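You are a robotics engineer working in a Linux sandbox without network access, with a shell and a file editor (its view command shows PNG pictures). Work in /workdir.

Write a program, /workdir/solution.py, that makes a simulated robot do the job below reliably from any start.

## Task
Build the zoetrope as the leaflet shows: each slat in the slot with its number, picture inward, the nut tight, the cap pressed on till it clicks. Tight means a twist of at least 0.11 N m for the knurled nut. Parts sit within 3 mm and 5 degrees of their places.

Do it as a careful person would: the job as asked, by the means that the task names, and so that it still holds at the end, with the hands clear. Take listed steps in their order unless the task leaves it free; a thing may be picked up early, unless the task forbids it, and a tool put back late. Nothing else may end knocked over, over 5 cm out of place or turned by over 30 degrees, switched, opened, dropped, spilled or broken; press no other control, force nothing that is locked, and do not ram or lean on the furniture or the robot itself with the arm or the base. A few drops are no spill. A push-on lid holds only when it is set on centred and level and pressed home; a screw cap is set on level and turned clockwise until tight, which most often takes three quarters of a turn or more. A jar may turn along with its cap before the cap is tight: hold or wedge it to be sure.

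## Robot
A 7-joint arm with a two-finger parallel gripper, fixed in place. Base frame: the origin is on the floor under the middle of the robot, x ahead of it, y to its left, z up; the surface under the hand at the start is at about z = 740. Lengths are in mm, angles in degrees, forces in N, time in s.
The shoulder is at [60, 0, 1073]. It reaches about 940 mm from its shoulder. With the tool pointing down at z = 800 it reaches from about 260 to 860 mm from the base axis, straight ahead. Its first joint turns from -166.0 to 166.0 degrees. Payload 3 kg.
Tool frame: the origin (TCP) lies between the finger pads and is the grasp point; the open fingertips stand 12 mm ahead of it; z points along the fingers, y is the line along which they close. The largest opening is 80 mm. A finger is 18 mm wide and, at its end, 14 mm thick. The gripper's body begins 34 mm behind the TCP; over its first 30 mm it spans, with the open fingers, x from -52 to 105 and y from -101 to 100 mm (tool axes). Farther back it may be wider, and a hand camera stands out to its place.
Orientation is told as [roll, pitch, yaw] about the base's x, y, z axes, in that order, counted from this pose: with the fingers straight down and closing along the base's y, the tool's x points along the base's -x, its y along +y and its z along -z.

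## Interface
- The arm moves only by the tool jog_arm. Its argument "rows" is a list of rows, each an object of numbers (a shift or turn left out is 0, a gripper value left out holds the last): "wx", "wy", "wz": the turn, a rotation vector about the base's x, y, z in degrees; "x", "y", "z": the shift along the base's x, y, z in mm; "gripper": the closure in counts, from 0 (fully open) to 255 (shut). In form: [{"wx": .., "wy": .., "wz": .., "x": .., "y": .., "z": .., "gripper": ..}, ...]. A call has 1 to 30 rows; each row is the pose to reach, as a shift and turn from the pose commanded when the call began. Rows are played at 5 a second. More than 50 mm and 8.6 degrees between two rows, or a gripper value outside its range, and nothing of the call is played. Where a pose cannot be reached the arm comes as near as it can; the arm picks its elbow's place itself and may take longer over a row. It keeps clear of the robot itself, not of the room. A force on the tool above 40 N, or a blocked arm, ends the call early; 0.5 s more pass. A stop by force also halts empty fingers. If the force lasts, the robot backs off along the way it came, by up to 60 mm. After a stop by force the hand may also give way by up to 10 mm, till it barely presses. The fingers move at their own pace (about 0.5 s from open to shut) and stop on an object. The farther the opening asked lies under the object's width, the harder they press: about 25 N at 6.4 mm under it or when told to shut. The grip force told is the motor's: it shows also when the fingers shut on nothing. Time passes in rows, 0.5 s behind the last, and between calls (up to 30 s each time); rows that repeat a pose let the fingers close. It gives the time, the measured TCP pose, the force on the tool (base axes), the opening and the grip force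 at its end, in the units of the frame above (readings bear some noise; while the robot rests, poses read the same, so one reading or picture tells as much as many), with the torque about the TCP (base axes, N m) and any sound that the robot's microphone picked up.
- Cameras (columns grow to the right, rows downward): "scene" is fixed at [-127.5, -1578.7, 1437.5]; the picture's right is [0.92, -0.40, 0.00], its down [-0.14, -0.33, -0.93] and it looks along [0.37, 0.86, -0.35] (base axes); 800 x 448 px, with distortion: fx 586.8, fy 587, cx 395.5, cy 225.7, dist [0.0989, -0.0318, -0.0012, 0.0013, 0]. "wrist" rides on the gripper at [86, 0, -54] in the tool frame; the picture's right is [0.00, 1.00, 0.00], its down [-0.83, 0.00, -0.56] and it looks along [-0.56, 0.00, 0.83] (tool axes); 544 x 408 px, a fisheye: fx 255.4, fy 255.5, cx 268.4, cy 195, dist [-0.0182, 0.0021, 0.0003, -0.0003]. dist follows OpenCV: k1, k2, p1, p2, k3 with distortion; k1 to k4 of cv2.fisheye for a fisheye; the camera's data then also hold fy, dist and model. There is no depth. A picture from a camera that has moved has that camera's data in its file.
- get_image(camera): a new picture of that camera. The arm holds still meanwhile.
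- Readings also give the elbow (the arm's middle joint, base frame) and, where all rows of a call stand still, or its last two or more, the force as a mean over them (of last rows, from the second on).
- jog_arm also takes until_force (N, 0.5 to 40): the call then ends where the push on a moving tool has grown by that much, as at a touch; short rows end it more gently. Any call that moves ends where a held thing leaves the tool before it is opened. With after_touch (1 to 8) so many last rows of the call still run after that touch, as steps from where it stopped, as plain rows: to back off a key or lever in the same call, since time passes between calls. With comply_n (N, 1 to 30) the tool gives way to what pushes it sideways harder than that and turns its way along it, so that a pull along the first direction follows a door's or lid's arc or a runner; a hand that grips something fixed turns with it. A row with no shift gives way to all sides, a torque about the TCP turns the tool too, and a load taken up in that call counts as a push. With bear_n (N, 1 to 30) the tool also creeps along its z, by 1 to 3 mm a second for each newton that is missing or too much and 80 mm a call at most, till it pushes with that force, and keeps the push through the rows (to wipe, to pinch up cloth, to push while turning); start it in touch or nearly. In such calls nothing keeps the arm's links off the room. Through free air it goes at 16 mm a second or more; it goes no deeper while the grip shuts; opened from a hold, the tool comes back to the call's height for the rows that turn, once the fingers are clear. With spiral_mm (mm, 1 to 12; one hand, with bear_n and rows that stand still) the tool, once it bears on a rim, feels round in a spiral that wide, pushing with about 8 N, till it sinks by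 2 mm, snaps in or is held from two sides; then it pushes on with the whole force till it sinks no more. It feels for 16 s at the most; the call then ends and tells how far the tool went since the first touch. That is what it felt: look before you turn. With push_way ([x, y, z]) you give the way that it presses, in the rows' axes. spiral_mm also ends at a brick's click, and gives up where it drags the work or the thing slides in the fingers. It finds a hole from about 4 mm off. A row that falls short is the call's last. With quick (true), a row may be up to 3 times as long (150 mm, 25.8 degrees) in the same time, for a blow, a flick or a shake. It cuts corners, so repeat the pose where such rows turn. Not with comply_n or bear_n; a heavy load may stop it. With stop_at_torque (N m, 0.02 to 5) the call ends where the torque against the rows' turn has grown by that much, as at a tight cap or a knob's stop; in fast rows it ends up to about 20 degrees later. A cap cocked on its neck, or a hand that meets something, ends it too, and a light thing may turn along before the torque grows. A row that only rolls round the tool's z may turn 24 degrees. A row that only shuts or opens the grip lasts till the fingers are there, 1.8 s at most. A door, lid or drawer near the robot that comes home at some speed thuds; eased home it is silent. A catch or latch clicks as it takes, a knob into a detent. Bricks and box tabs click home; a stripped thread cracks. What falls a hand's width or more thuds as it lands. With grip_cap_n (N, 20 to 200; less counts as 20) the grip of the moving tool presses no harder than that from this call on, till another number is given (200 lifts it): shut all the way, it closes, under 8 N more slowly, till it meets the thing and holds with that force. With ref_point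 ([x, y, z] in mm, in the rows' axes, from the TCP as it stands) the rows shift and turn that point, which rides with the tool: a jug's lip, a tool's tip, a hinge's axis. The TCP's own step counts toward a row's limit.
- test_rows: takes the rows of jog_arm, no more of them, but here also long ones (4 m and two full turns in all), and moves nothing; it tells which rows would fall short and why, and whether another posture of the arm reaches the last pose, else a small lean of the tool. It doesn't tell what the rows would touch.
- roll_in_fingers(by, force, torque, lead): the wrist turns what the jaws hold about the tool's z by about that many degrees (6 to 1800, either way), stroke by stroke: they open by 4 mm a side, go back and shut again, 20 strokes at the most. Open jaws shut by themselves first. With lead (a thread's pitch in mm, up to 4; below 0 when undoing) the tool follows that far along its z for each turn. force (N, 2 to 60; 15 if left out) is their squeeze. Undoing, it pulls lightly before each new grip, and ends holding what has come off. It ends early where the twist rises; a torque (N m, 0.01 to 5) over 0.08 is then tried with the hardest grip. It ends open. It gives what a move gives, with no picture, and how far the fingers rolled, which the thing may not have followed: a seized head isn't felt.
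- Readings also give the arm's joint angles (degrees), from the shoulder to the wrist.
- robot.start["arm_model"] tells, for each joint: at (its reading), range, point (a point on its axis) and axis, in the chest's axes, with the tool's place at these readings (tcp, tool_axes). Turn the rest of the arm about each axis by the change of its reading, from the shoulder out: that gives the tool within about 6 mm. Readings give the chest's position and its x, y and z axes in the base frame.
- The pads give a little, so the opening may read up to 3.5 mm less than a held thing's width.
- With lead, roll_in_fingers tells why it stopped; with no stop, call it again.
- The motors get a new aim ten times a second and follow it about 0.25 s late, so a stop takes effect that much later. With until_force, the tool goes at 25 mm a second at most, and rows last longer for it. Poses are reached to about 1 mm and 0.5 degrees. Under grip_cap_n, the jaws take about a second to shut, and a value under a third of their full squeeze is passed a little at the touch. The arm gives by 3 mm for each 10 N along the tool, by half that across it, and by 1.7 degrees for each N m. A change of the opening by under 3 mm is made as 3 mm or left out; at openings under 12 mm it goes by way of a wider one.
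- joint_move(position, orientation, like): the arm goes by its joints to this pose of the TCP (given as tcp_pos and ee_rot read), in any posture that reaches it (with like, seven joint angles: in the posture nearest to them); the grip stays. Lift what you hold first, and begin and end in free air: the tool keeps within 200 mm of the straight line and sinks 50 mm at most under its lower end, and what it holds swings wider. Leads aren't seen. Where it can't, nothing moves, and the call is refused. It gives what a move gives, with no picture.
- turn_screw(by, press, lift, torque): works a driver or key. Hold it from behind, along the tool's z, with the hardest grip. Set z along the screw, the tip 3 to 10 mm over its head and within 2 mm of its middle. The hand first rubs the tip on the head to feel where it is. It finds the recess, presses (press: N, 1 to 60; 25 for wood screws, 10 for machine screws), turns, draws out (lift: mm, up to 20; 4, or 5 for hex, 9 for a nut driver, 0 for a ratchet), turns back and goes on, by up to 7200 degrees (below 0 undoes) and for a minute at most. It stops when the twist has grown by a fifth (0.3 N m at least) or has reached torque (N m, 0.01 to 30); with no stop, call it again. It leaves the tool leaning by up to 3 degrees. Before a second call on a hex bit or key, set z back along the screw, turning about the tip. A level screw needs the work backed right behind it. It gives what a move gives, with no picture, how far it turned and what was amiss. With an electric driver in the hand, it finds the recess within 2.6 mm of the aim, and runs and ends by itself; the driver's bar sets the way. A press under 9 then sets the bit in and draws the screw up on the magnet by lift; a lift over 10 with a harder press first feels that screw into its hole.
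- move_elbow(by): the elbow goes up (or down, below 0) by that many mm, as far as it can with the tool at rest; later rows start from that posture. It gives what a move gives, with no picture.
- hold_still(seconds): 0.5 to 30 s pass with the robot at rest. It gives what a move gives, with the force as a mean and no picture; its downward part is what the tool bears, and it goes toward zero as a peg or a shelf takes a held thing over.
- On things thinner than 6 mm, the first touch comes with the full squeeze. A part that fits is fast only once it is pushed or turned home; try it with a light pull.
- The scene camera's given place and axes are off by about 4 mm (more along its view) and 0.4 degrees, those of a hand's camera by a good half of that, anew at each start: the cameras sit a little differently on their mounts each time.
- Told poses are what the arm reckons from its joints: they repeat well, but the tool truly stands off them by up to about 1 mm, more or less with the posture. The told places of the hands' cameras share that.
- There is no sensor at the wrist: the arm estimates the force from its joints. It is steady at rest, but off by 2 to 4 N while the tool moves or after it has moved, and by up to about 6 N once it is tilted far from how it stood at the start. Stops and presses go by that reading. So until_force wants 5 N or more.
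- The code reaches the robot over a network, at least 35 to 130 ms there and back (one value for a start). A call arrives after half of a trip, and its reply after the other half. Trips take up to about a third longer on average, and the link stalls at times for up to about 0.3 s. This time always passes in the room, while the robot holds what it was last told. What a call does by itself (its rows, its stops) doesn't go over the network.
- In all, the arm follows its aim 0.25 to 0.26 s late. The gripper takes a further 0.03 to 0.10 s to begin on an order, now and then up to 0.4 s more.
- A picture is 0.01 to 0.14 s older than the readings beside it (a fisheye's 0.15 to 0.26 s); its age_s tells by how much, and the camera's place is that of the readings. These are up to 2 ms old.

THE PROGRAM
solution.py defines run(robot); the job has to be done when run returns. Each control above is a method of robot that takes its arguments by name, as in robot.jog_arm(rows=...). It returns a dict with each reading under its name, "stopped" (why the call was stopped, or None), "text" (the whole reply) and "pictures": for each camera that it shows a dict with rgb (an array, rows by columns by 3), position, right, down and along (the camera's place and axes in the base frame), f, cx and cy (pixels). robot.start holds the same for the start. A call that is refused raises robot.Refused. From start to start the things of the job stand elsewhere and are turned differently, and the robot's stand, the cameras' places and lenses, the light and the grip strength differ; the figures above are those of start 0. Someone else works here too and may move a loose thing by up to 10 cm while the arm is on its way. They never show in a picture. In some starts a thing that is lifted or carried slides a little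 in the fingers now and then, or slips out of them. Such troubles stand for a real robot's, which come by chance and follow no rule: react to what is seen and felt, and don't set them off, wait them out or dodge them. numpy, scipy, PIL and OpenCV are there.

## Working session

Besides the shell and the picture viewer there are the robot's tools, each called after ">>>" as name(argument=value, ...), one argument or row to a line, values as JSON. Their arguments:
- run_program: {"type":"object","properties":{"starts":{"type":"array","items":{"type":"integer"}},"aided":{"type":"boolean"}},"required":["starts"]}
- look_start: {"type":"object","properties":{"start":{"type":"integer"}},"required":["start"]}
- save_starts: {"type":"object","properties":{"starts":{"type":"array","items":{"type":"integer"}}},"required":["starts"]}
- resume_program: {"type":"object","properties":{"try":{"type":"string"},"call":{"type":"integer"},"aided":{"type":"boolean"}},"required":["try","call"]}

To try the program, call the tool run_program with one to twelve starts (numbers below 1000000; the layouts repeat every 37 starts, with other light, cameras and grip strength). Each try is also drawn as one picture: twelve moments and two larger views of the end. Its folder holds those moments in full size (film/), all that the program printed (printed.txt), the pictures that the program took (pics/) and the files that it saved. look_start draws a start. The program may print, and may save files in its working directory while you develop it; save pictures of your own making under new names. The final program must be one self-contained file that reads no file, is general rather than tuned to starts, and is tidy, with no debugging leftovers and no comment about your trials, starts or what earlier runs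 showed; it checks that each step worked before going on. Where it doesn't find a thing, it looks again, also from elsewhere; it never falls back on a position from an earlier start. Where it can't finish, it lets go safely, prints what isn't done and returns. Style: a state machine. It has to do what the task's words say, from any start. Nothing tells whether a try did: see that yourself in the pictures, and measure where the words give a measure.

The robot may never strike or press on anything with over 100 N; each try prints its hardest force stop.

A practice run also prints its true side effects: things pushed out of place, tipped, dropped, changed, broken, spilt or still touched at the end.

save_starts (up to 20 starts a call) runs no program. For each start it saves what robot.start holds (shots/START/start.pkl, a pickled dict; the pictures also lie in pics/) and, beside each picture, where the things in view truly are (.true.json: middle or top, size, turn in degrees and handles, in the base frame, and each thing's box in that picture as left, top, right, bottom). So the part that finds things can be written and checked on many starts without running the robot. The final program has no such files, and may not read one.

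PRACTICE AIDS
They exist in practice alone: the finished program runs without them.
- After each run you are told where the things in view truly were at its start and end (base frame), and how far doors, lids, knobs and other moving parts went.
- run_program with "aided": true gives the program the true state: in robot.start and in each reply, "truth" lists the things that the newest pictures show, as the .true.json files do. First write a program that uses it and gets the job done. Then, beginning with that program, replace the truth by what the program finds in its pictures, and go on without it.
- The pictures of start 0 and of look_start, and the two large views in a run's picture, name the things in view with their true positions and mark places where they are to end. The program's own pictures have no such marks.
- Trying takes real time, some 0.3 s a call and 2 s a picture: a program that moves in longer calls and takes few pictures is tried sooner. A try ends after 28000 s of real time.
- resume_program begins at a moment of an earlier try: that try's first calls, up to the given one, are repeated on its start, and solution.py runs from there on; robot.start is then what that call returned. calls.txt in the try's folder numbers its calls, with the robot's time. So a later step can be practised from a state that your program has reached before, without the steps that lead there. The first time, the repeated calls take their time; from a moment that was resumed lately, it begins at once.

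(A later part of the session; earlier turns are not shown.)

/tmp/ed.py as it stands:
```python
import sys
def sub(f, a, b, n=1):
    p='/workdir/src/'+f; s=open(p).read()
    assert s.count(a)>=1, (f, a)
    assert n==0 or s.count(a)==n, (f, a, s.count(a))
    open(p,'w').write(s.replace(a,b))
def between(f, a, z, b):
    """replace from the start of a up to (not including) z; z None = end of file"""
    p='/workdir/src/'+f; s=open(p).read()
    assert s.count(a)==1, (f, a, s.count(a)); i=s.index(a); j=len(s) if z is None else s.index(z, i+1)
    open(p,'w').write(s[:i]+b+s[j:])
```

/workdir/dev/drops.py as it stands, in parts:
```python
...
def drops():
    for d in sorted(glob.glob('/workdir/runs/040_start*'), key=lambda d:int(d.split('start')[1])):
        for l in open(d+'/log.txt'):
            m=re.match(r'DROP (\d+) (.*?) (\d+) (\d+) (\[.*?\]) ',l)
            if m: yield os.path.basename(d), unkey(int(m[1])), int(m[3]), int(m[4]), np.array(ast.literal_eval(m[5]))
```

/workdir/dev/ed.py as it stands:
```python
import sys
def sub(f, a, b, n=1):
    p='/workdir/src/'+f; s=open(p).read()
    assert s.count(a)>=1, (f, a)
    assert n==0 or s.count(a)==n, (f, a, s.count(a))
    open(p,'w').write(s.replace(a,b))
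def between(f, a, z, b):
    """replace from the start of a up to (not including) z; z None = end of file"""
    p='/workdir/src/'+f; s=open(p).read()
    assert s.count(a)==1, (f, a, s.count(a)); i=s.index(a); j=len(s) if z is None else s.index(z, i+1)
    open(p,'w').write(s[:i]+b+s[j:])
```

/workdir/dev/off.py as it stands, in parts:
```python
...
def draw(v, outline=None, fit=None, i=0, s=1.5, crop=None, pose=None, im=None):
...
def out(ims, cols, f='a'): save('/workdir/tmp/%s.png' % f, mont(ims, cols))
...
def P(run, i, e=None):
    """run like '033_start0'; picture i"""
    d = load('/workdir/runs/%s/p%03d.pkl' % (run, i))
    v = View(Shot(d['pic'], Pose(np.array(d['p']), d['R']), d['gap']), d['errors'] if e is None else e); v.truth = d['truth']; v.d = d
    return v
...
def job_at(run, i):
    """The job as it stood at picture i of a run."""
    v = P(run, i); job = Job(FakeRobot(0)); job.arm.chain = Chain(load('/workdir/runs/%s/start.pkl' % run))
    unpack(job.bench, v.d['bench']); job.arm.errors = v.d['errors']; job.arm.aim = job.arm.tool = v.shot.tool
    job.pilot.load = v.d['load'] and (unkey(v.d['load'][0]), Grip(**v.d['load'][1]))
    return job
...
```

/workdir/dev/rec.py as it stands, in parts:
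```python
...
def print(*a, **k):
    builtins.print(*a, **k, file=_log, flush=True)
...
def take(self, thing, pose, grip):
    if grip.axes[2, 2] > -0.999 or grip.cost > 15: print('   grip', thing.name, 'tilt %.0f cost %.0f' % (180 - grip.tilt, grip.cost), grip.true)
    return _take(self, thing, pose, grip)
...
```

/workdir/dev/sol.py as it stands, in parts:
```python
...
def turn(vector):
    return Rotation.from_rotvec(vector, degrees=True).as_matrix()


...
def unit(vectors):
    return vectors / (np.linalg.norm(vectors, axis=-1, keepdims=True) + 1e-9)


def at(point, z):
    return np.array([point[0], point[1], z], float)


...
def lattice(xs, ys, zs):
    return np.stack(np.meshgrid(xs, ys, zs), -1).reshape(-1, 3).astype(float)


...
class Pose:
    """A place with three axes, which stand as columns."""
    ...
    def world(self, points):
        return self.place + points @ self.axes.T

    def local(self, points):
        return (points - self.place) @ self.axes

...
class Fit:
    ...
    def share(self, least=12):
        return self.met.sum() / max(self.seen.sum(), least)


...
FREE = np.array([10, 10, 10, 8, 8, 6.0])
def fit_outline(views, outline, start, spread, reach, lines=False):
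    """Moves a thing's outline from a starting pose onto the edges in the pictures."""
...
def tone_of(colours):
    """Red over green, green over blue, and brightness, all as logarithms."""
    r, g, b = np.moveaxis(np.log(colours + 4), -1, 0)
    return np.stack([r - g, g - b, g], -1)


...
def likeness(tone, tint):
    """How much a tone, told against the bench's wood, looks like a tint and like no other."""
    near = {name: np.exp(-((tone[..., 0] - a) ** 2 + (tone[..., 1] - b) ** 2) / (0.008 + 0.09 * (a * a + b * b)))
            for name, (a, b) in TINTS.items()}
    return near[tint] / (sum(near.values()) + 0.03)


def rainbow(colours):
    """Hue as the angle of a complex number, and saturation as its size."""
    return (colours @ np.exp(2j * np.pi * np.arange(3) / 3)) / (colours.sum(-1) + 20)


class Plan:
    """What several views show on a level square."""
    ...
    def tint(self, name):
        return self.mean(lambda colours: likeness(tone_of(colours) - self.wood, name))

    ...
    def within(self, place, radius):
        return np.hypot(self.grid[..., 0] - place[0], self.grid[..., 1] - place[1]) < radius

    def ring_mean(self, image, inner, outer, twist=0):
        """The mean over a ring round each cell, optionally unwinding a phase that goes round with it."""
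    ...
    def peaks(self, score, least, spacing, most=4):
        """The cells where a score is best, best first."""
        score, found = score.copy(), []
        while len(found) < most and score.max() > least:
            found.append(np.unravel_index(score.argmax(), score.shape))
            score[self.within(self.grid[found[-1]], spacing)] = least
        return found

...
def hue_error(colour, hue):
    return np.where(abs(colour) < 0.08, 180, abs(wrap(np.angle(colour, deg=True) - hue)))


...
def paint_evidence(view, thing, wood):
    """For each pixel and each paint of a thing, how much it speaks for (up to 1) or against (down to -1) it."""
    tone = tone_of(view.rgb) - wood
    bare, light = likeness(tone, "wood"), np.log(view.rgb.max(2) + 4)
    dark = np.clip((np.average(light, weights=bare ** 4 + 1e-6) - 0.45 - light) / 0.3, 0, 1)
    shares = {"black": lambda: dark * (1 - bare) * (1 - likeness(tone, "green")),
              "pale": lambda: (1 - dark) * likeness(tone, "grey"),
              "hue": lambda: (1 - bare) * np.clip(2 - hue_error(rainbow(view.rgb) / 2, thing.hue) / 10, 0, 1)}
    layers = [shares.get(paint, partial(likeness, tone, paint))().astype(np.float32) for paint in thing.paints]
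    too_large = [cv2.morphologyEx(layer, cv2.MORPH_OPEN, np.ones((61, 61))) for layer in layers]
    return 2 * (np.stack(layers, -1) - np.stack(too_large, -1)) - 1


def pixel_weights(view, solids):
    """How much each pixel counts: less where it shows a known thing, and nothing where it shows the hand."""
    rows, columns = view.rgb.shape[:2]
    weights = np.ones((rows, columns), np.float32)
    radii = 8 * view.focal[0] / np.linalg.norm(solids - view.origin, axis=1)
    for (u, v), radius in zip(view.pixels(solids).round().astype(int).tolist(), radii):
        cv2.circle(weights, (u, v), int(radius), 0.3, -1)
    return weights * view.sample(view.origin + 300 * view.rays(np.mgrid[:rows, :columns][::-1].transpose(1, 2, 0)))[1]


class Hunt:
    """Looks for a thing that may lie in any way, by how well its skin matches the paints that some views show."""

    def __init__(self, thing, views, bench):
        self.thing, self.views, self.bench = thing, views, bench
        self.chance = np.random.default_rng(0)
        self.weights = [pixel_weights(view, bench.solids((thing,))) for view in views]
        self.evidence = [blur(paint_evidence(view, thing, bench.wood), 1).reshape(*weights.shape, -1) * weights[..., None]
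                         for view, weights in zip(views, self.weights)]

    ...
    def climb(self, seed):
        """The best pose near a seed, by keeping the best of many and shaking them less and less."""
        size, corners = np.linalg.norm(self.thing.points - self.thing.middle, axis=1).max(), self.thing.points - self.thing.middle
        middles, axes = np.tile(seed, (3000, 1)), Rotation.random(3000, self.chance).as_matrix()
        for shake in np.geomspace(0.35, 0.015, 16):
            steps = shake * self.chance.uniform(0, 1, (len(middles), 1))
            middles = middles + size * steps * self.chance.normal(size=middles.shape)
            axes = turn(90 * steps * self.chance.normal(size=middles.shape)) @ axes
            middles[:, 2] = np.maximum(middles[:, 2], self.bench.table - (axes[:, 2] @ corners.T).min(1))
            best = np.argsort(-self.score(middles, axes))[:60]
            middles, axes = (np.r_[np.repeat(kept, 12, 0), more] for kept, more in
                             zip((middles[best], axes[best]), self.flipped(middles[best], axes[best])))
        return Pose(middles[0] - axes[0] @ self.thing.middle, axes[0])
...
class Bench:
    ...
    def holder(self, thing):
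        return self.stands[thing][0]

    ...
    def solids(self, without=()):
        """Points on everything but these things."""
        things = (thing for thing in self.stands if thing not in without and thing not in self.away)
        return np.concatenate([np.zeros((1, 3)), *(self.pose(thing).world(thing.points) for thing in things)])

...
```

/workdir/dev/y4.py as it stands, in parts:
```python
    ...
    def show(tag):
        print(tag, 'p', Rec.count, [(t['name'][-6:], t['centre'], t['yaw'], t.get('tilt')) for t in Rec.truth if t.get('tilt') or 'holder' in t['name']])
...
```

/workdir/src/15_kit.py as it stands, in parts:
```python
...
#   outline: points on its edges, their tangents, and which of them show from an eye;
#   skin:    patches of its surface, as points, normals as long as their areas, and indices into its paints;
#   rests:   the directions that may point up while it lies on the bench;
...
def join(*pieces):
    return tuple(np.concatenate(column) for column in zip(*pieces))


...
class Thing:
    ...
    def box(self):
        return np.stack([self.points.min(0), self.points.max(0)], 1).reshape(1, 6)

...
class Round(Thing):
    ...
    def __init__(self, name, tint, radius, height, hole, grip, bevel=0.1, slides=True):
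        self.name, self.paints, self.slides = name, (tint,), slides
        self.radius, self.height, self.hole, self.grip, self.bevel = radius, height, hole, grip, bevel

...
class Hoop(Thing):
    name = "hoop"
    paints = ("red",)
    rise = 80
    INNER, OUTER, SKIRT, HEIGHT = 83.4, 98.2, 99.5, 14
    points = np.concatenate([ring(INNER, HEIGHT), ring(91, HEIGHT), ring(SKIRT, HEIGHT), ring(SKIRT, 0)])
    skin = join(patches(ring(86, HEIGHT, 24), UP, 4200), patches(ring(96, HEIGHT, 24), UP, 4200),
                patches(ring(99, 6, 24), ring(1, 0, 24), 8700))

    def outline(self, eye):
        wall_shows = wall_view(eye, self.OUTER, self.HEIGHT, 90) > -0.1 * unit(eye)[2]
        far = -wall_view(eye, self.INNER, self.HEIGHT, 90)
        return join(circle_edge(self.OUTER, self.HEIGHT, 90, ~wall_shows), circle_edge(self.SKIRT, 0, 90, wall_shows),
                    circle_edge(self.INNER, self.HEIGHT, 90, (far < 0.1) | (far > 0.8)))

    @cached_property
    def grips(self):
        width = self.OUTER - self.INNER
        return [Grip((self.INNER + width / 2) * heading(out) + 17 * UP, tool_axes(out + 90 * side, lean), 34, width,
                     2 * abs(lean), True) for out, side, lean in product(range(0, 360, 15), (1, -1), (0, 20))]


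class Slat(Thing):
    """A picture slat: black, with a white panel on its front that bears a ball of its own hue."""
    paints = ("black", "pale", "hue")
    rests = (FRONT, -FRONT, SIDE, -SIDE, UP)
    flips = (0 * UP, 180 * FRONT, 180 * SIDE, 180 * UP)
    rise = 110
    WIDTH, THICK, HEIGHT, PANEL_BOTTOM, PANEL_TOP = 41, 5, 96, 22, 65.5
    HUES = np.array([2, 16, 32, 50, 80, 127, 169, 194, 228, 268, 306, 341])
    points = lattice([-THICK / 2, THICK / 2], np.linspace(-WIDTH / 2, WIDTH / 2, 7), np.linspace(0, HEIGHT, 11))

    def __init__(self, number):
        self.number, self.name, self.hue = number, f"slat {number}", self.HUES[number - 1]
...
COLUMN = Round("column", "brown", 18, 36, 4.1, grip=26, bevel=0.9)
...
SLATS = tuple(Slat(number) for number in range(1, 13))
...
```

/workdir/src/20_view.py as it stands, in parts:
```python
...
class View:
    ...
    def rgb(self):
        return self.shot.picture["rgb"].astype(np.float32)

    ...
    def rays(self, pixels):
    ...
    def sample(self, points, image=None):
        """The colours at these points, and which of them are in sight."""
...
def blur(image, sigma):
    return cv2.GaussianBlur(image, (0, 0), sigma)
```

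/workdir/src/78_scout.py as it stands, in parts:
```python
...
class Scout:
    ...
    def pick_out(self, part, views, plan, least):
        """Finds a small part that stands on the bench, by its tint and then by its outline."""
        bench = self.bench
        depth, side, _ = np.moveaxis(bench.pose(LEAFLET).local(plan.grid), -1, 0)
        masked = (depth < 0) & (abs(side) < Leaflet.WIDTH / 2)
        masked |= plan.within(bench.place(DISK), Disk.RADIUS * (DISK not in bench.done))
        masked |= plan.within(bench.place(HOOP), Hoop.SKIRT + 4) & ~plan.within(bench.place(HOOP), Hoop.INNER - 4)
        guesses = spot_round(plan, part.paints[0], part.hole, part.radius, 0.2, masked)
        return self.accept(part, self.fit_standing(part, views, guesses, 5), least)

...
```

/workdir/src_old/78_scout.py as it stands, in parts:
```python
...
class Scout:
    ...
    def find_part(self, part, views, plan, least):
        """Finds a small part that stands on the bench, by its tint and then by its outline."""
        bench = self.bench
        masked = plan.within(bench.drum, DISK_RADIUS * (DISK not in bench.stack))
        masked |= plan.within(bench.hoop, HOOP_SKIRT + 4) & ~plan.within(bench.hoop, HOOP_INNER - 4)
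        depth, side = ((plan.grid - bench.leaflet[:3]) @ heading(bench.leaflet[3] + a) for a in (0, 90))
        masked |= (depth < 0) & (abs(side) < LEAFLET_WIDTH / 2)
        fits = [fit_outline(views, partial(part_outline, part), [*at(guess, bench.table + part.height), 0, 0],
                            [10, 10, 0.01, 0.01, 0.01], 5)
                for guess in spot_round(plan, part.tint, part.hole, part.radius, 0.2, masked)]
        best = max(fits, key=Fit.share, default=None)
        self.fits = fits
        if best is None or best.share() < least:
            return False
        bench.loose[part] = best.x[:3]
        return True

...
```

View /workdir/tmp/s.png

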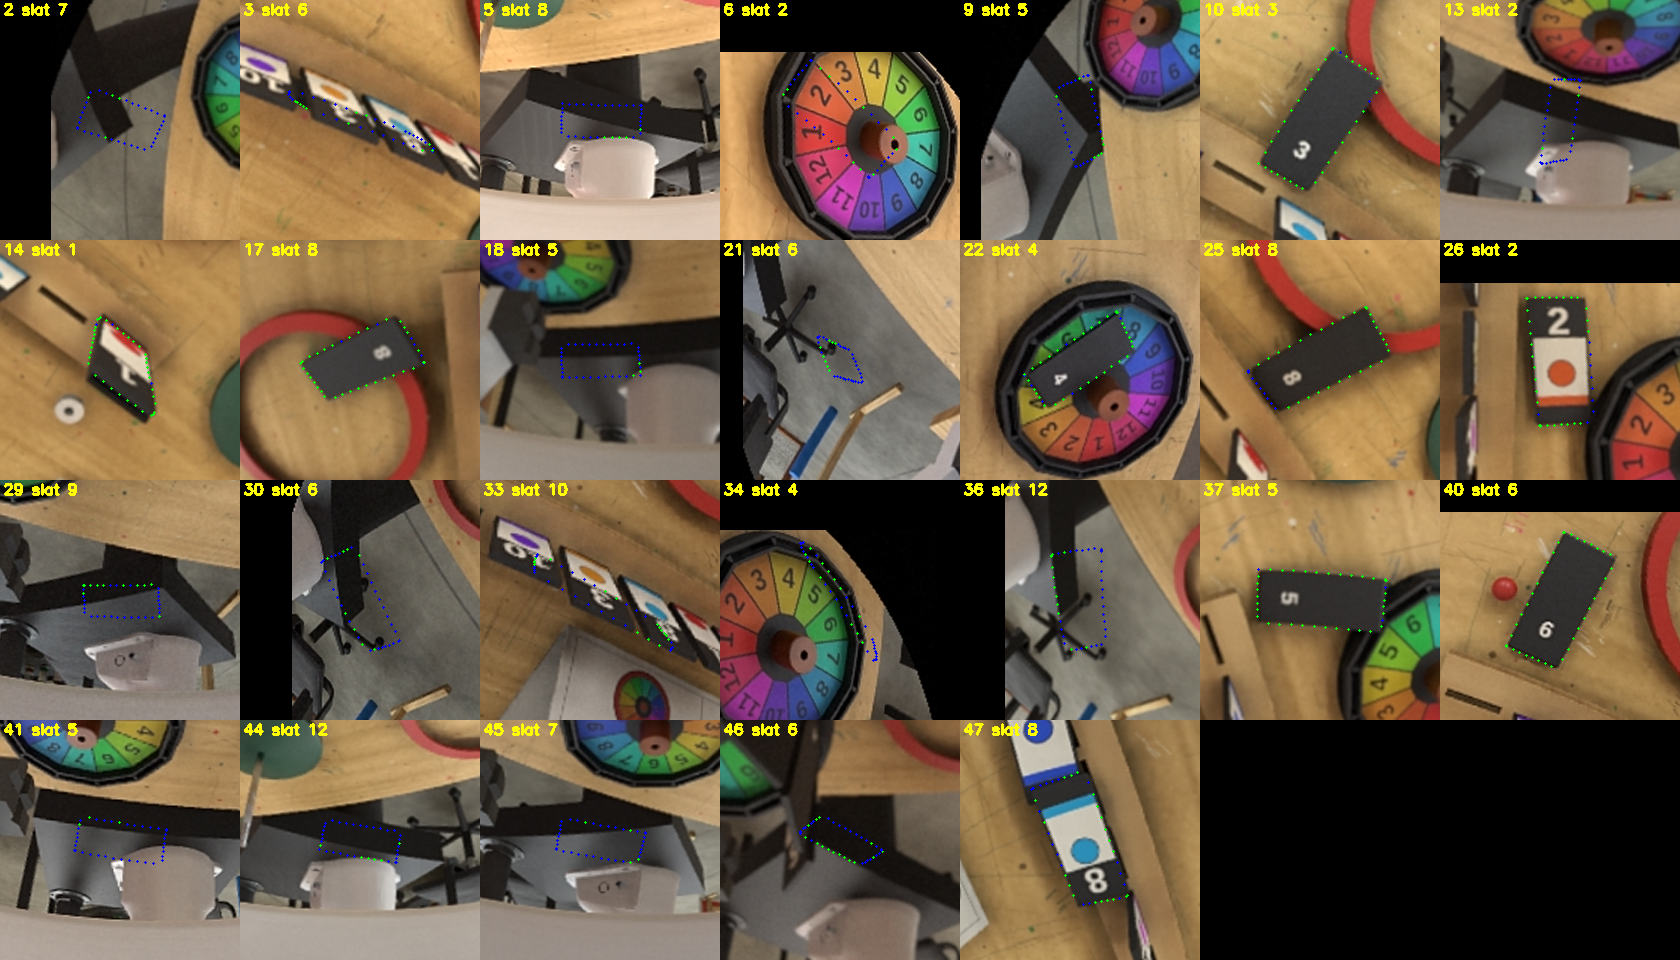

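```bash
cd /workdir; cat > src/65_hunt.py <<'E'
# ---------------------------------------------------------------- finding a thing that has fallen

def paint_evidence(view, thing, wood):
    """For each pixel and each paint of a thing, how much it speaks for (up to 1) or against (down to -1) it."""
    tone = tone_of(view.rgb) - wood
    bare, light = likeness(tone, "wood"), np.log(view.rgb.max(2) + 4)
    dark = np.clip((np.average(light, weights=bare ** 4 + 1e-6) - 0.45 - light) / 0.3, 0, 1)
    if thing in SLATS:
        layers = [dark * (1 - bare) * (1 - likeness(tone, "green")), (1 - dark) * likeness(tone, "grey"),
                  (1 - bare) * np.clip(2 - hue_error(rainbow(view.rgb) / 2, thing.hue) / 10, 0, 1)]
    else:
        layers = [likeness(tone, thing.tint)]
    return np.stack([2 * blur(layer.astype(np.float32), 1) - 1 for layer in layers], -1)


def pixel_weights(view, solids):
    """How much each pixel counts: less where it shows a known thing, and nothing where it shows the hand."""
    pixels = np.mgrid[:view.rgb.shape[1], :view.rgb.shape[0]].T
    weights = np.ones(pixels.shape[:2], np.float32)
    radii = 8 * view.focal[0] / np.linalg.norm(solids - view.origin, axis=1)
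    for pixel, radius in zip(view.pixels(solids).round().astype(int).tolist(), radii):
        cv2.circle(weights, pixel, int(radius), 0.3, -1)
    return weights * view.sample(view.origin + 300 * view.rays(pixels))[1]


class Hunt:
    """Looks for a thing that may lie in any way, by how well its skin matches the paints that some views show."""

    def __init__(self, thing, views, bench):
        self.thing, self.views, self.bench = thing, views, bench
        self.chance = np.random.default_rng(0)
        self.weights = [pixel_weights(view, bench.solids((thing,))) for view in views]
        self.evidence = [paint_evidence(view, thing, bench.wood) * weights[..., None]
                         for view, weights in zip(views, self.weights)]

    def seeds(self, centre, half, shoulder):
        """The places over the bench that look most like some paint of it in all views."""
        plan = Plan(self.views, at(centre, self.bench.table), half + 100, 4, self.bench.wood)
        over_bench = plan.ring_mean(plan.tint("wood"), 0, 130) > 0.3
        over_bench &= plan.within(centre, half) & ~plan.within(shoulder, 240)
        grids, alike = plan.grid + lattice(0, 0, [5, 20, 40, 65, 90])[:, None, None], 0
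        for view, evidence in zip(self.views, self.evidence):
            values, shown = view.sample(grids, blur(evidence.max(2), min(self.thing.box[0, 3] / 5, 4)))
            alike = alike + values * shown
        return [grids[alike.argmax(0)[cell]][cell] for cell in plan.peaks(alike.max(0) * over_bench, 0.1, 45, 5)]

    def score(self, middles, axes):
        """For each of many poses, the area of skin that matches less that which does not, and the area in sight."""
        points, normals, paints = self.thing.skin
        points = middles[:, None] + (points - self.thing.middle) @ axes.transpose(0, 2, 1)
        normals, matched, seen = normals @ axes.transpose(0, 2, 1), 0, 0
        for view, weights, evidence in zip(self.views, self.weights, self.evidence):
            pixels = np.clip(view.pixels(points).round(), 0, np.array(weights.shape[::-1]) - 1).astype(int)
            areas = np.maximum((normals * unit(view.origin - middles)[:, None]).sum(2), 0)
            matched += (areas * evidence[pixels[..., 1], pixels[..., 0], paints]).sum(1)
            seen += (areas * weights[pixels[..., 1], pixels[..., 0]]).sum(1)
        return matched, seen

    def flipped(self, middles, axes):
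        flips = turn(np.array(self.thing.flips))
        return np.repeat(middles, len(flips), 0), (axes[:, None] @ flips).reshape(-1, 3, 3)

    def climb(self, seed):
        """The best pose near a seed, by keeping the best of many and shaking them less and less."""
        body = self.thing.points - self.thing.middle
        middles, axes = np.tile(seed, (3000, 1)), Rotation.random(3000, self.chance).as_matrix()
        for shake in np.geomspace(0.35, 0.015, 16):
            steps = shake * self.chance.uniform(0, 1, (len(middles), 1))
            middles = middles + np.abs(body).max() * steps * self.chance.normal(size=middles.shape)
            axes = turn(90 * steps * self.chance.normal(size=middles.shape)) @ axes
            middles[:, 2] = np.maximum(middles[:, 2], self.bench.table - (axes[:, 2] @ body.T).min(1))
            best = np.argsort(-self.score(middles, axes)[0])[:60]
            flips = self.flipped(middles[best], axes[best])
            middles, axes = (np.r_[np.repeat(all_[best], 12, 0), more] for all_, more in zip((middles, axes), flips))
        return Pose(middles[0] - axes[0] @ self.thing.middle, axes[0])

    def judge(self, guess):
        """A pose fitted from a guess and turned the right way round, and how far it can be trusted, up to 1."""
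        thing = self.thing
        fit = fit_outline(self.views, thing.outline, guess, FREE / 2, 4)
        middles, axes = self.flipped(fit.pose.world(thing.middle)[None], fit.pose.axes[None])
        matched, seen = self.score(middles, axes)
        best = matched.argmax()
        return Pose(middles[0] - axes[best] @ thing.middle, axes[best]), (round(fit.share(60),2), round(matched[best] / (seen[best]+1),2), int(matched[best]))
E
cd dev; python3 - <<'E'
from ed import *
f='15_kit.py'
sub(f,'self.name, self.paints, self.slides = name, (tint,), slides','self.name, self.tint, self.slides = name, tint, slides')
sub(f,'''    name = "hoop"
    paints = ("red",)
''','''    name, tint = "hoop", "red"
''')
sub(f,'    paints = ("black", "pale", "hue")\n','')
sub(f,'as points, normals as long as their areas, and indices into its paints;','as points, normals as long as their areas, and paints (see paint_evidence);')
sub('78_scout.py','part.paints[0]','part.tint')
E
cd ..; ./build.sh; cd dev; cat > t14.py <<'E'
from drops import *
kind=sys.argv[1]; ims=[]; only=sys.argv[2:] 
cases=list(drops())+[('039_start10',SLATS[5],64,70,np.array([420,351,1050.])),('039_start16',SLATS[7],75,81,np.array([594,107,900.])),('038_start0',COLUMN,23,29,np.array([498,369,920.]))]
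for n,(run,thing,a,b,p) in enumerate(cases):
    if (thing in SLATS)!=(kind=='s') or (only and str(n) not in only): continue
    job=job_at(run,a); vs=[P(run,i) for i in range(a,b)]; t0=time.time()
    h=Hunt(thing,vs,job.bench)
    res=[h.judge(h.climb(seed)) for seed in h.seeds(p,200,job.arm.chain.shoulder)]
    if thing in SLATS and job.bench.holder(thing): res.append(h.judge(job.bench.pose(thing)))
    if not res: print(n,run,thing.name,'no seeds'); continue
    pose,q=max(res,key=lambda r:r[1][0]*r[1][1]); mid=pose.world(thing.middle)
    ts=[t for v in vs for t in v.truth if thing.name.split()[0] in t['name']]; t=min(ts,key=lambda t:np.linalg.norm(t['centre']-mid),default=None)
    print(n,run[9:],thing.name,' '.join('%.2f/%.2f/%d'%r[1] for r in res),'tilt %.0f'%pose.tilt,t and '%d %s'%(t['tilt'],(mid-t['centre']).round()),flush=True)
    fit=fit_outline(vs,thing.outline,pose,FREE/200,1)
    i=int(fit.seen.sum(1).argmax()) if kind=='r' else int(np.argmax([abs(unit(pose.local(v.origin)-thing.middle)[0])*(s.sum()>12) for v,s in zip(vs,fit.seen)])); im=draw(vs[i],thing.outline,fit,i,s=1.5 if kind=='s' else 4,crop=120).copy(); im=np.pad(im,((0,240-im.shape[0]),(0,240-im.shape[1]),(0,0)))
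    cv2.putText(im,'%d %s'%(n,thing.name),(3,14),0,.5,(255,255,0),2); ims.append(im)
out(ims,7,kind)
E
python3 t14.py s
```

```text
2 7 slat 7 0.08/-0.26/-815 0.07/-0.54/-338 0.03/-0.61/-914 0.04/-0.60/-931 0.14/0.45/2171 0.72/0.31/561 tilt 1 0 [-0.  0. -1.]
3 7 slat 6 0.35/0.67/1836 0.42/0.67/1582 0.46/0.70/1634 0.39/0.67/1462 0.15/-0.17/-148 0.34/-0.87/-2377 tilt 84 0 [ 5.  2. 22.]
5 12 slat 8 0.33/0.04/135 0.19/-0.55/-453 0.43/-0.31/-208 0.42/0.33/135 0.35/0.03/172 0.43/-0.84/-2318 tilt 54 0 [147.  31.  77.]
6 12 slat 2 0.37/0.16/1985 0.35/0.31/663 0.32/0.52/1292 0.21/-0.25/-397 0.31/0.11/307 0.66/0.50/903 tilt 0 0 [-1. -0. -2.]
9 13 slat 5 0.04/-0.96/-2560 0.82/0.30/1413 0.22/0.01/33 0.34/0.08/150 0.25/-0.62/-589 0.39/-0.88/-2366 tilt 0 0 [ 1. -1. -3.]
10 13 slat 3 0.85/0.80/11820 0.29/-0.06/-59 0.86/0.80/11816 0.15/-0.16/-158 0.22/-0.04/-42 0.42/-0.54/-1161 tilt 94 93 [ 0. -1. -2.]
13 15 slat 2 0.18/0.01/193 0.16/0.27/2287 0.35/-0.21/-503 0.09/-0.69/-513 0.23/-0.19/-161 0.73/0.43/712 tilt 0 None
14 15 slat 1 0.34/0.16/684 0.68/0.49/955 0.21/-0.47/-1121 0.25/-0.47/-1071 0.23/-0.60/-1162 0.37/-0.76/-1580 tilt 2 None
17 17 slat 8 0.86/0.60/9605 0.86/0.60/9594 0.24/0.24/393 0.34/-0.09/-111 0.24/-0.55/-804 0.42/-0.83/-1851 tilt 104 103 [-0. -0. -3.]
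18 17 slat 5 0.38/0.12/250 0.50/-0.02/-125 0.28/0.24/449 0.33/0.36/732 0.18/-0.02/-23 0.42/-0.88/-2287 tilt 92 0 [-134.   -5.  -34.]
21 18 slat 6 0.28/0.48/1082 0.37/0.47/922 0.35/0.56/1216 0.42/0.66/1060 0.71/0.39/843 tilt 90 0 [ 3.  2. 25.]
22 18 slat 4 0.28/0.66/8940 0.81/0.54/8907 0.29/0.46/6837 0.33/0.24/388 0.24/0.60/8566 0.49/-0.75/-1551 tilt 92 90 [-1.  0. -0.]
25 20 slat 8 0.80/0.74/11043 0.80/0.74/11007 0.23/-0.13/-177 0.34/0.14/199 0.44/0.60/8603 0.45/-0.60/-1151 tilt 82 81 [ 0.  1. -1.]
26 20 slat 2 0.32/0.16/2241 0.71/0.84/15165 0.72/0.84/15104 0.26/-0.13/-350 0.26/-0.32/-466 0.42/-0.81/-1648 tilt 92 90 [-2. -1. -1.]
29 22 slat 9 0.67/0.57/3973 0.26/-0.11/-367 0.33/-0.03/-35 0.45/0.08/126 0.35/0.22/515 0.52/-0.74/-1814 tilt 26 27 [ 0. -2. -1.]
30 22 slat 6 0.30/0.54/1152 0.47/0.51/1000 0.68/0.61/1468 0.42/0.47/801 0.38/0.42/616 0.37/-0.88/-2428 tilt 11 12 [-1. -2. -1.]
33 23 slat 10 0.32/0.05/81 0.28/-0.12/-127 0.37/0.24/284 0.35/0.06/103 0.40/0.49/1062 0.72/0.46/907 tilt 4 4 [ 0. -1. -2.]
34 23 slat 4 0.22/-0.22/-188 0.38/0.01/26 0.23/0.12/346 0.49/0.30/923 0.32/0.27/747 0.68/0.44/718 tilt 1 0 [ 1. -0. -3.]
36 26 slat 12 0.32/-0.24/-254 0.23/-0.56/-529 0.36/0.00/3 0.44/0.37/865 0.41/-0.05/-49 0.40/-0.11/-230 tilt 74 4 [-5.  3. 24.]
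37 26 slat 5 0.79/0.76/14525 0.81/0.76/14524 0.81/0.76/14512 0.80/0.76/14469 0.38/0.16/129 0.38/-0.63/-1423 tilt 79 80 [-0. -0. -1.]
40 28 slat 6 0.94/0.71/15464 0.57/0.52/10354 0.31/-0.06/-45 0.30/-0.01/-11 0.32/-0.06/-47 0.32/-0.86/-2216 tilt 91 90 [-0.  0. -0.]
41 28 slat 5 0.29/0.37/867 0.36/0.10/207 0.29/-0.36/-476 0.41/0.42/1257 0.40/0.29/813 0.72/0.43/793 tilt 0 0 [-0.  0. -2.]
44 30 slat 12 0.80/0.37/1790 0.34/-0.38/-311 0.40/0.04/53 0.42/0.28/221 0.27/-0.36/-316 0.40/-0.56/-1207 tilt 108 107 [-0. -0. -2.]
45 30 slat 7 0.10/0.19/1323 0.29/0.18/474 0.39/0.48/1316 0.18/0.25/933 0.34/0.50/1145 0.74/0.39/707 tilt 1 1 [-0.  0. -3.]
46 10 slat 6 0.58/0.49/7931 0.15/0.55/3278 0.15/0.55/3141 0.27/0.29/3753 0.47/0.45/6940 0.30/-0.99/-1999 tilt 91 90 [0. 0. 4.]
47 16 slat 8 0.54/0.82/7734 0.65/0.25/2307 0.63/0.86/7359 0.30/0.12/344 0.28/0.20/315 0.38/-0.50/-887 tilt 93 93 [-1.  0. -0.]
```

View /workdir/tmp/s.png

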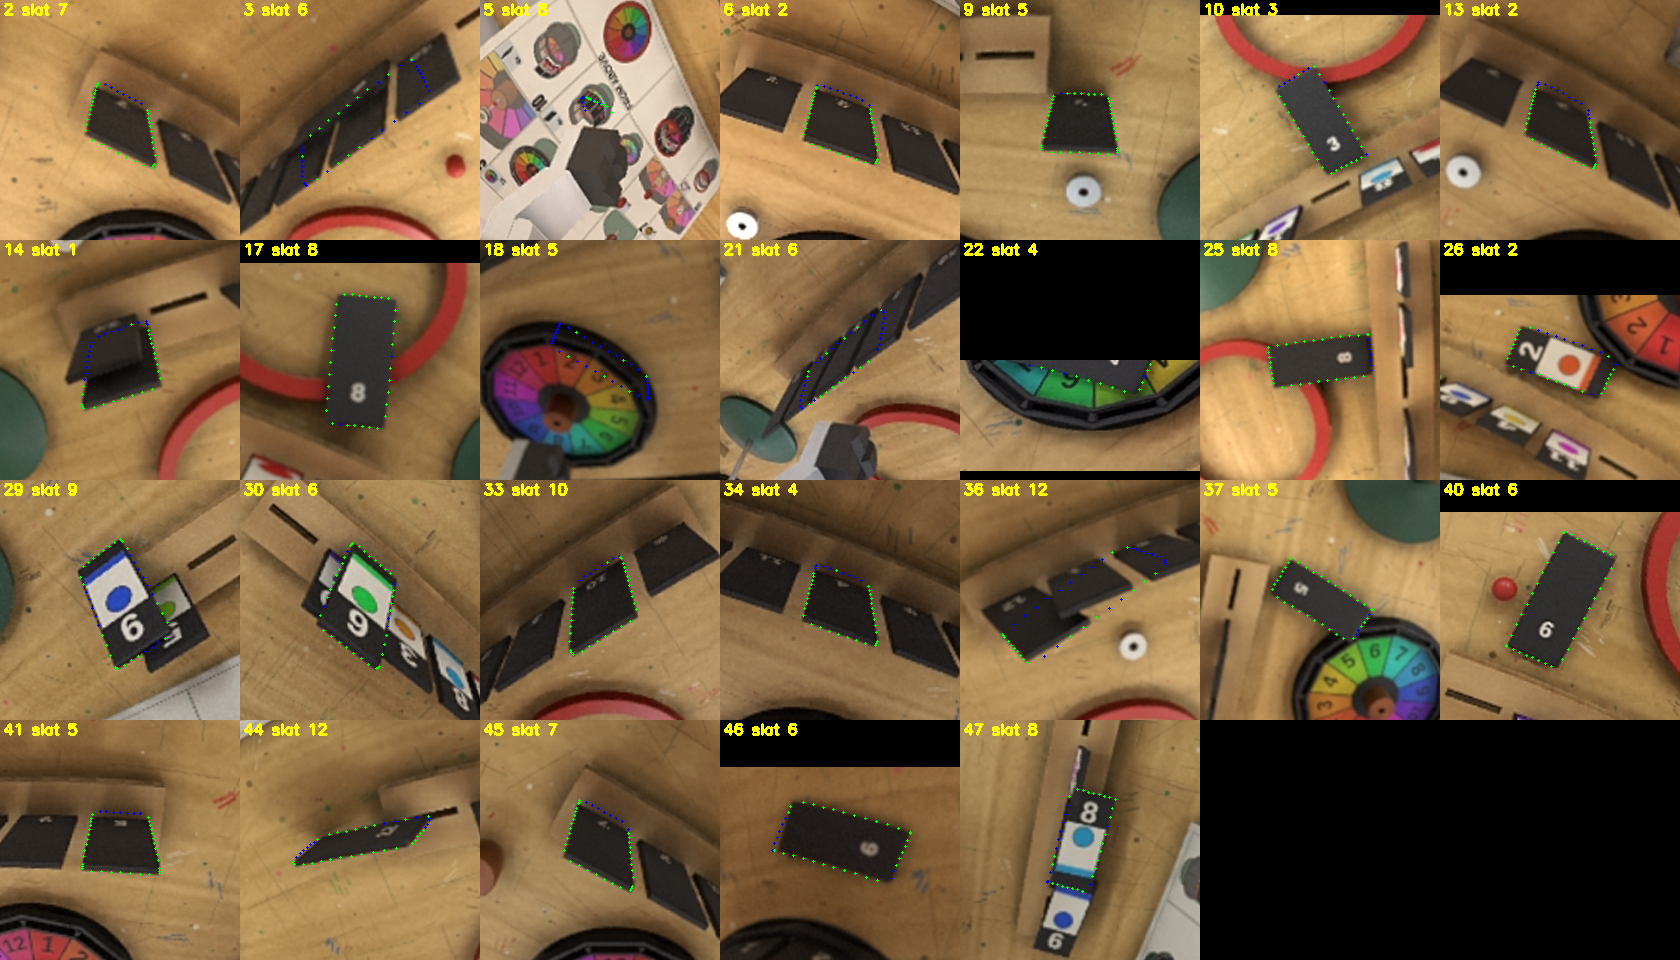

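```bash
cd /workdir && wc -l src/* && cat build.sh
```

```text
   195 src/10_head.py
   287 src/15_kit.py
    82 src/20_view.py
   155 src/30_arm.py
    80 src/40_calib.py
    93 src/50_edges.py
   151 src/60_spot.py
    84 src/65_hunt.py
    91 src/70_bench.py
   119 src/75_pilot.py
   235 src/78_scout.py
   123 src/80_plan.py
    94 src/85_hand.py
   392 src/90_job.py
  2181 total
#!/bin/bash
# usage: build.sh [extra dev file...]  -> solution.py
cd /workdir; cat src/*.py "$@" > solution.py; cat src/*.py > dev/sol.py
```

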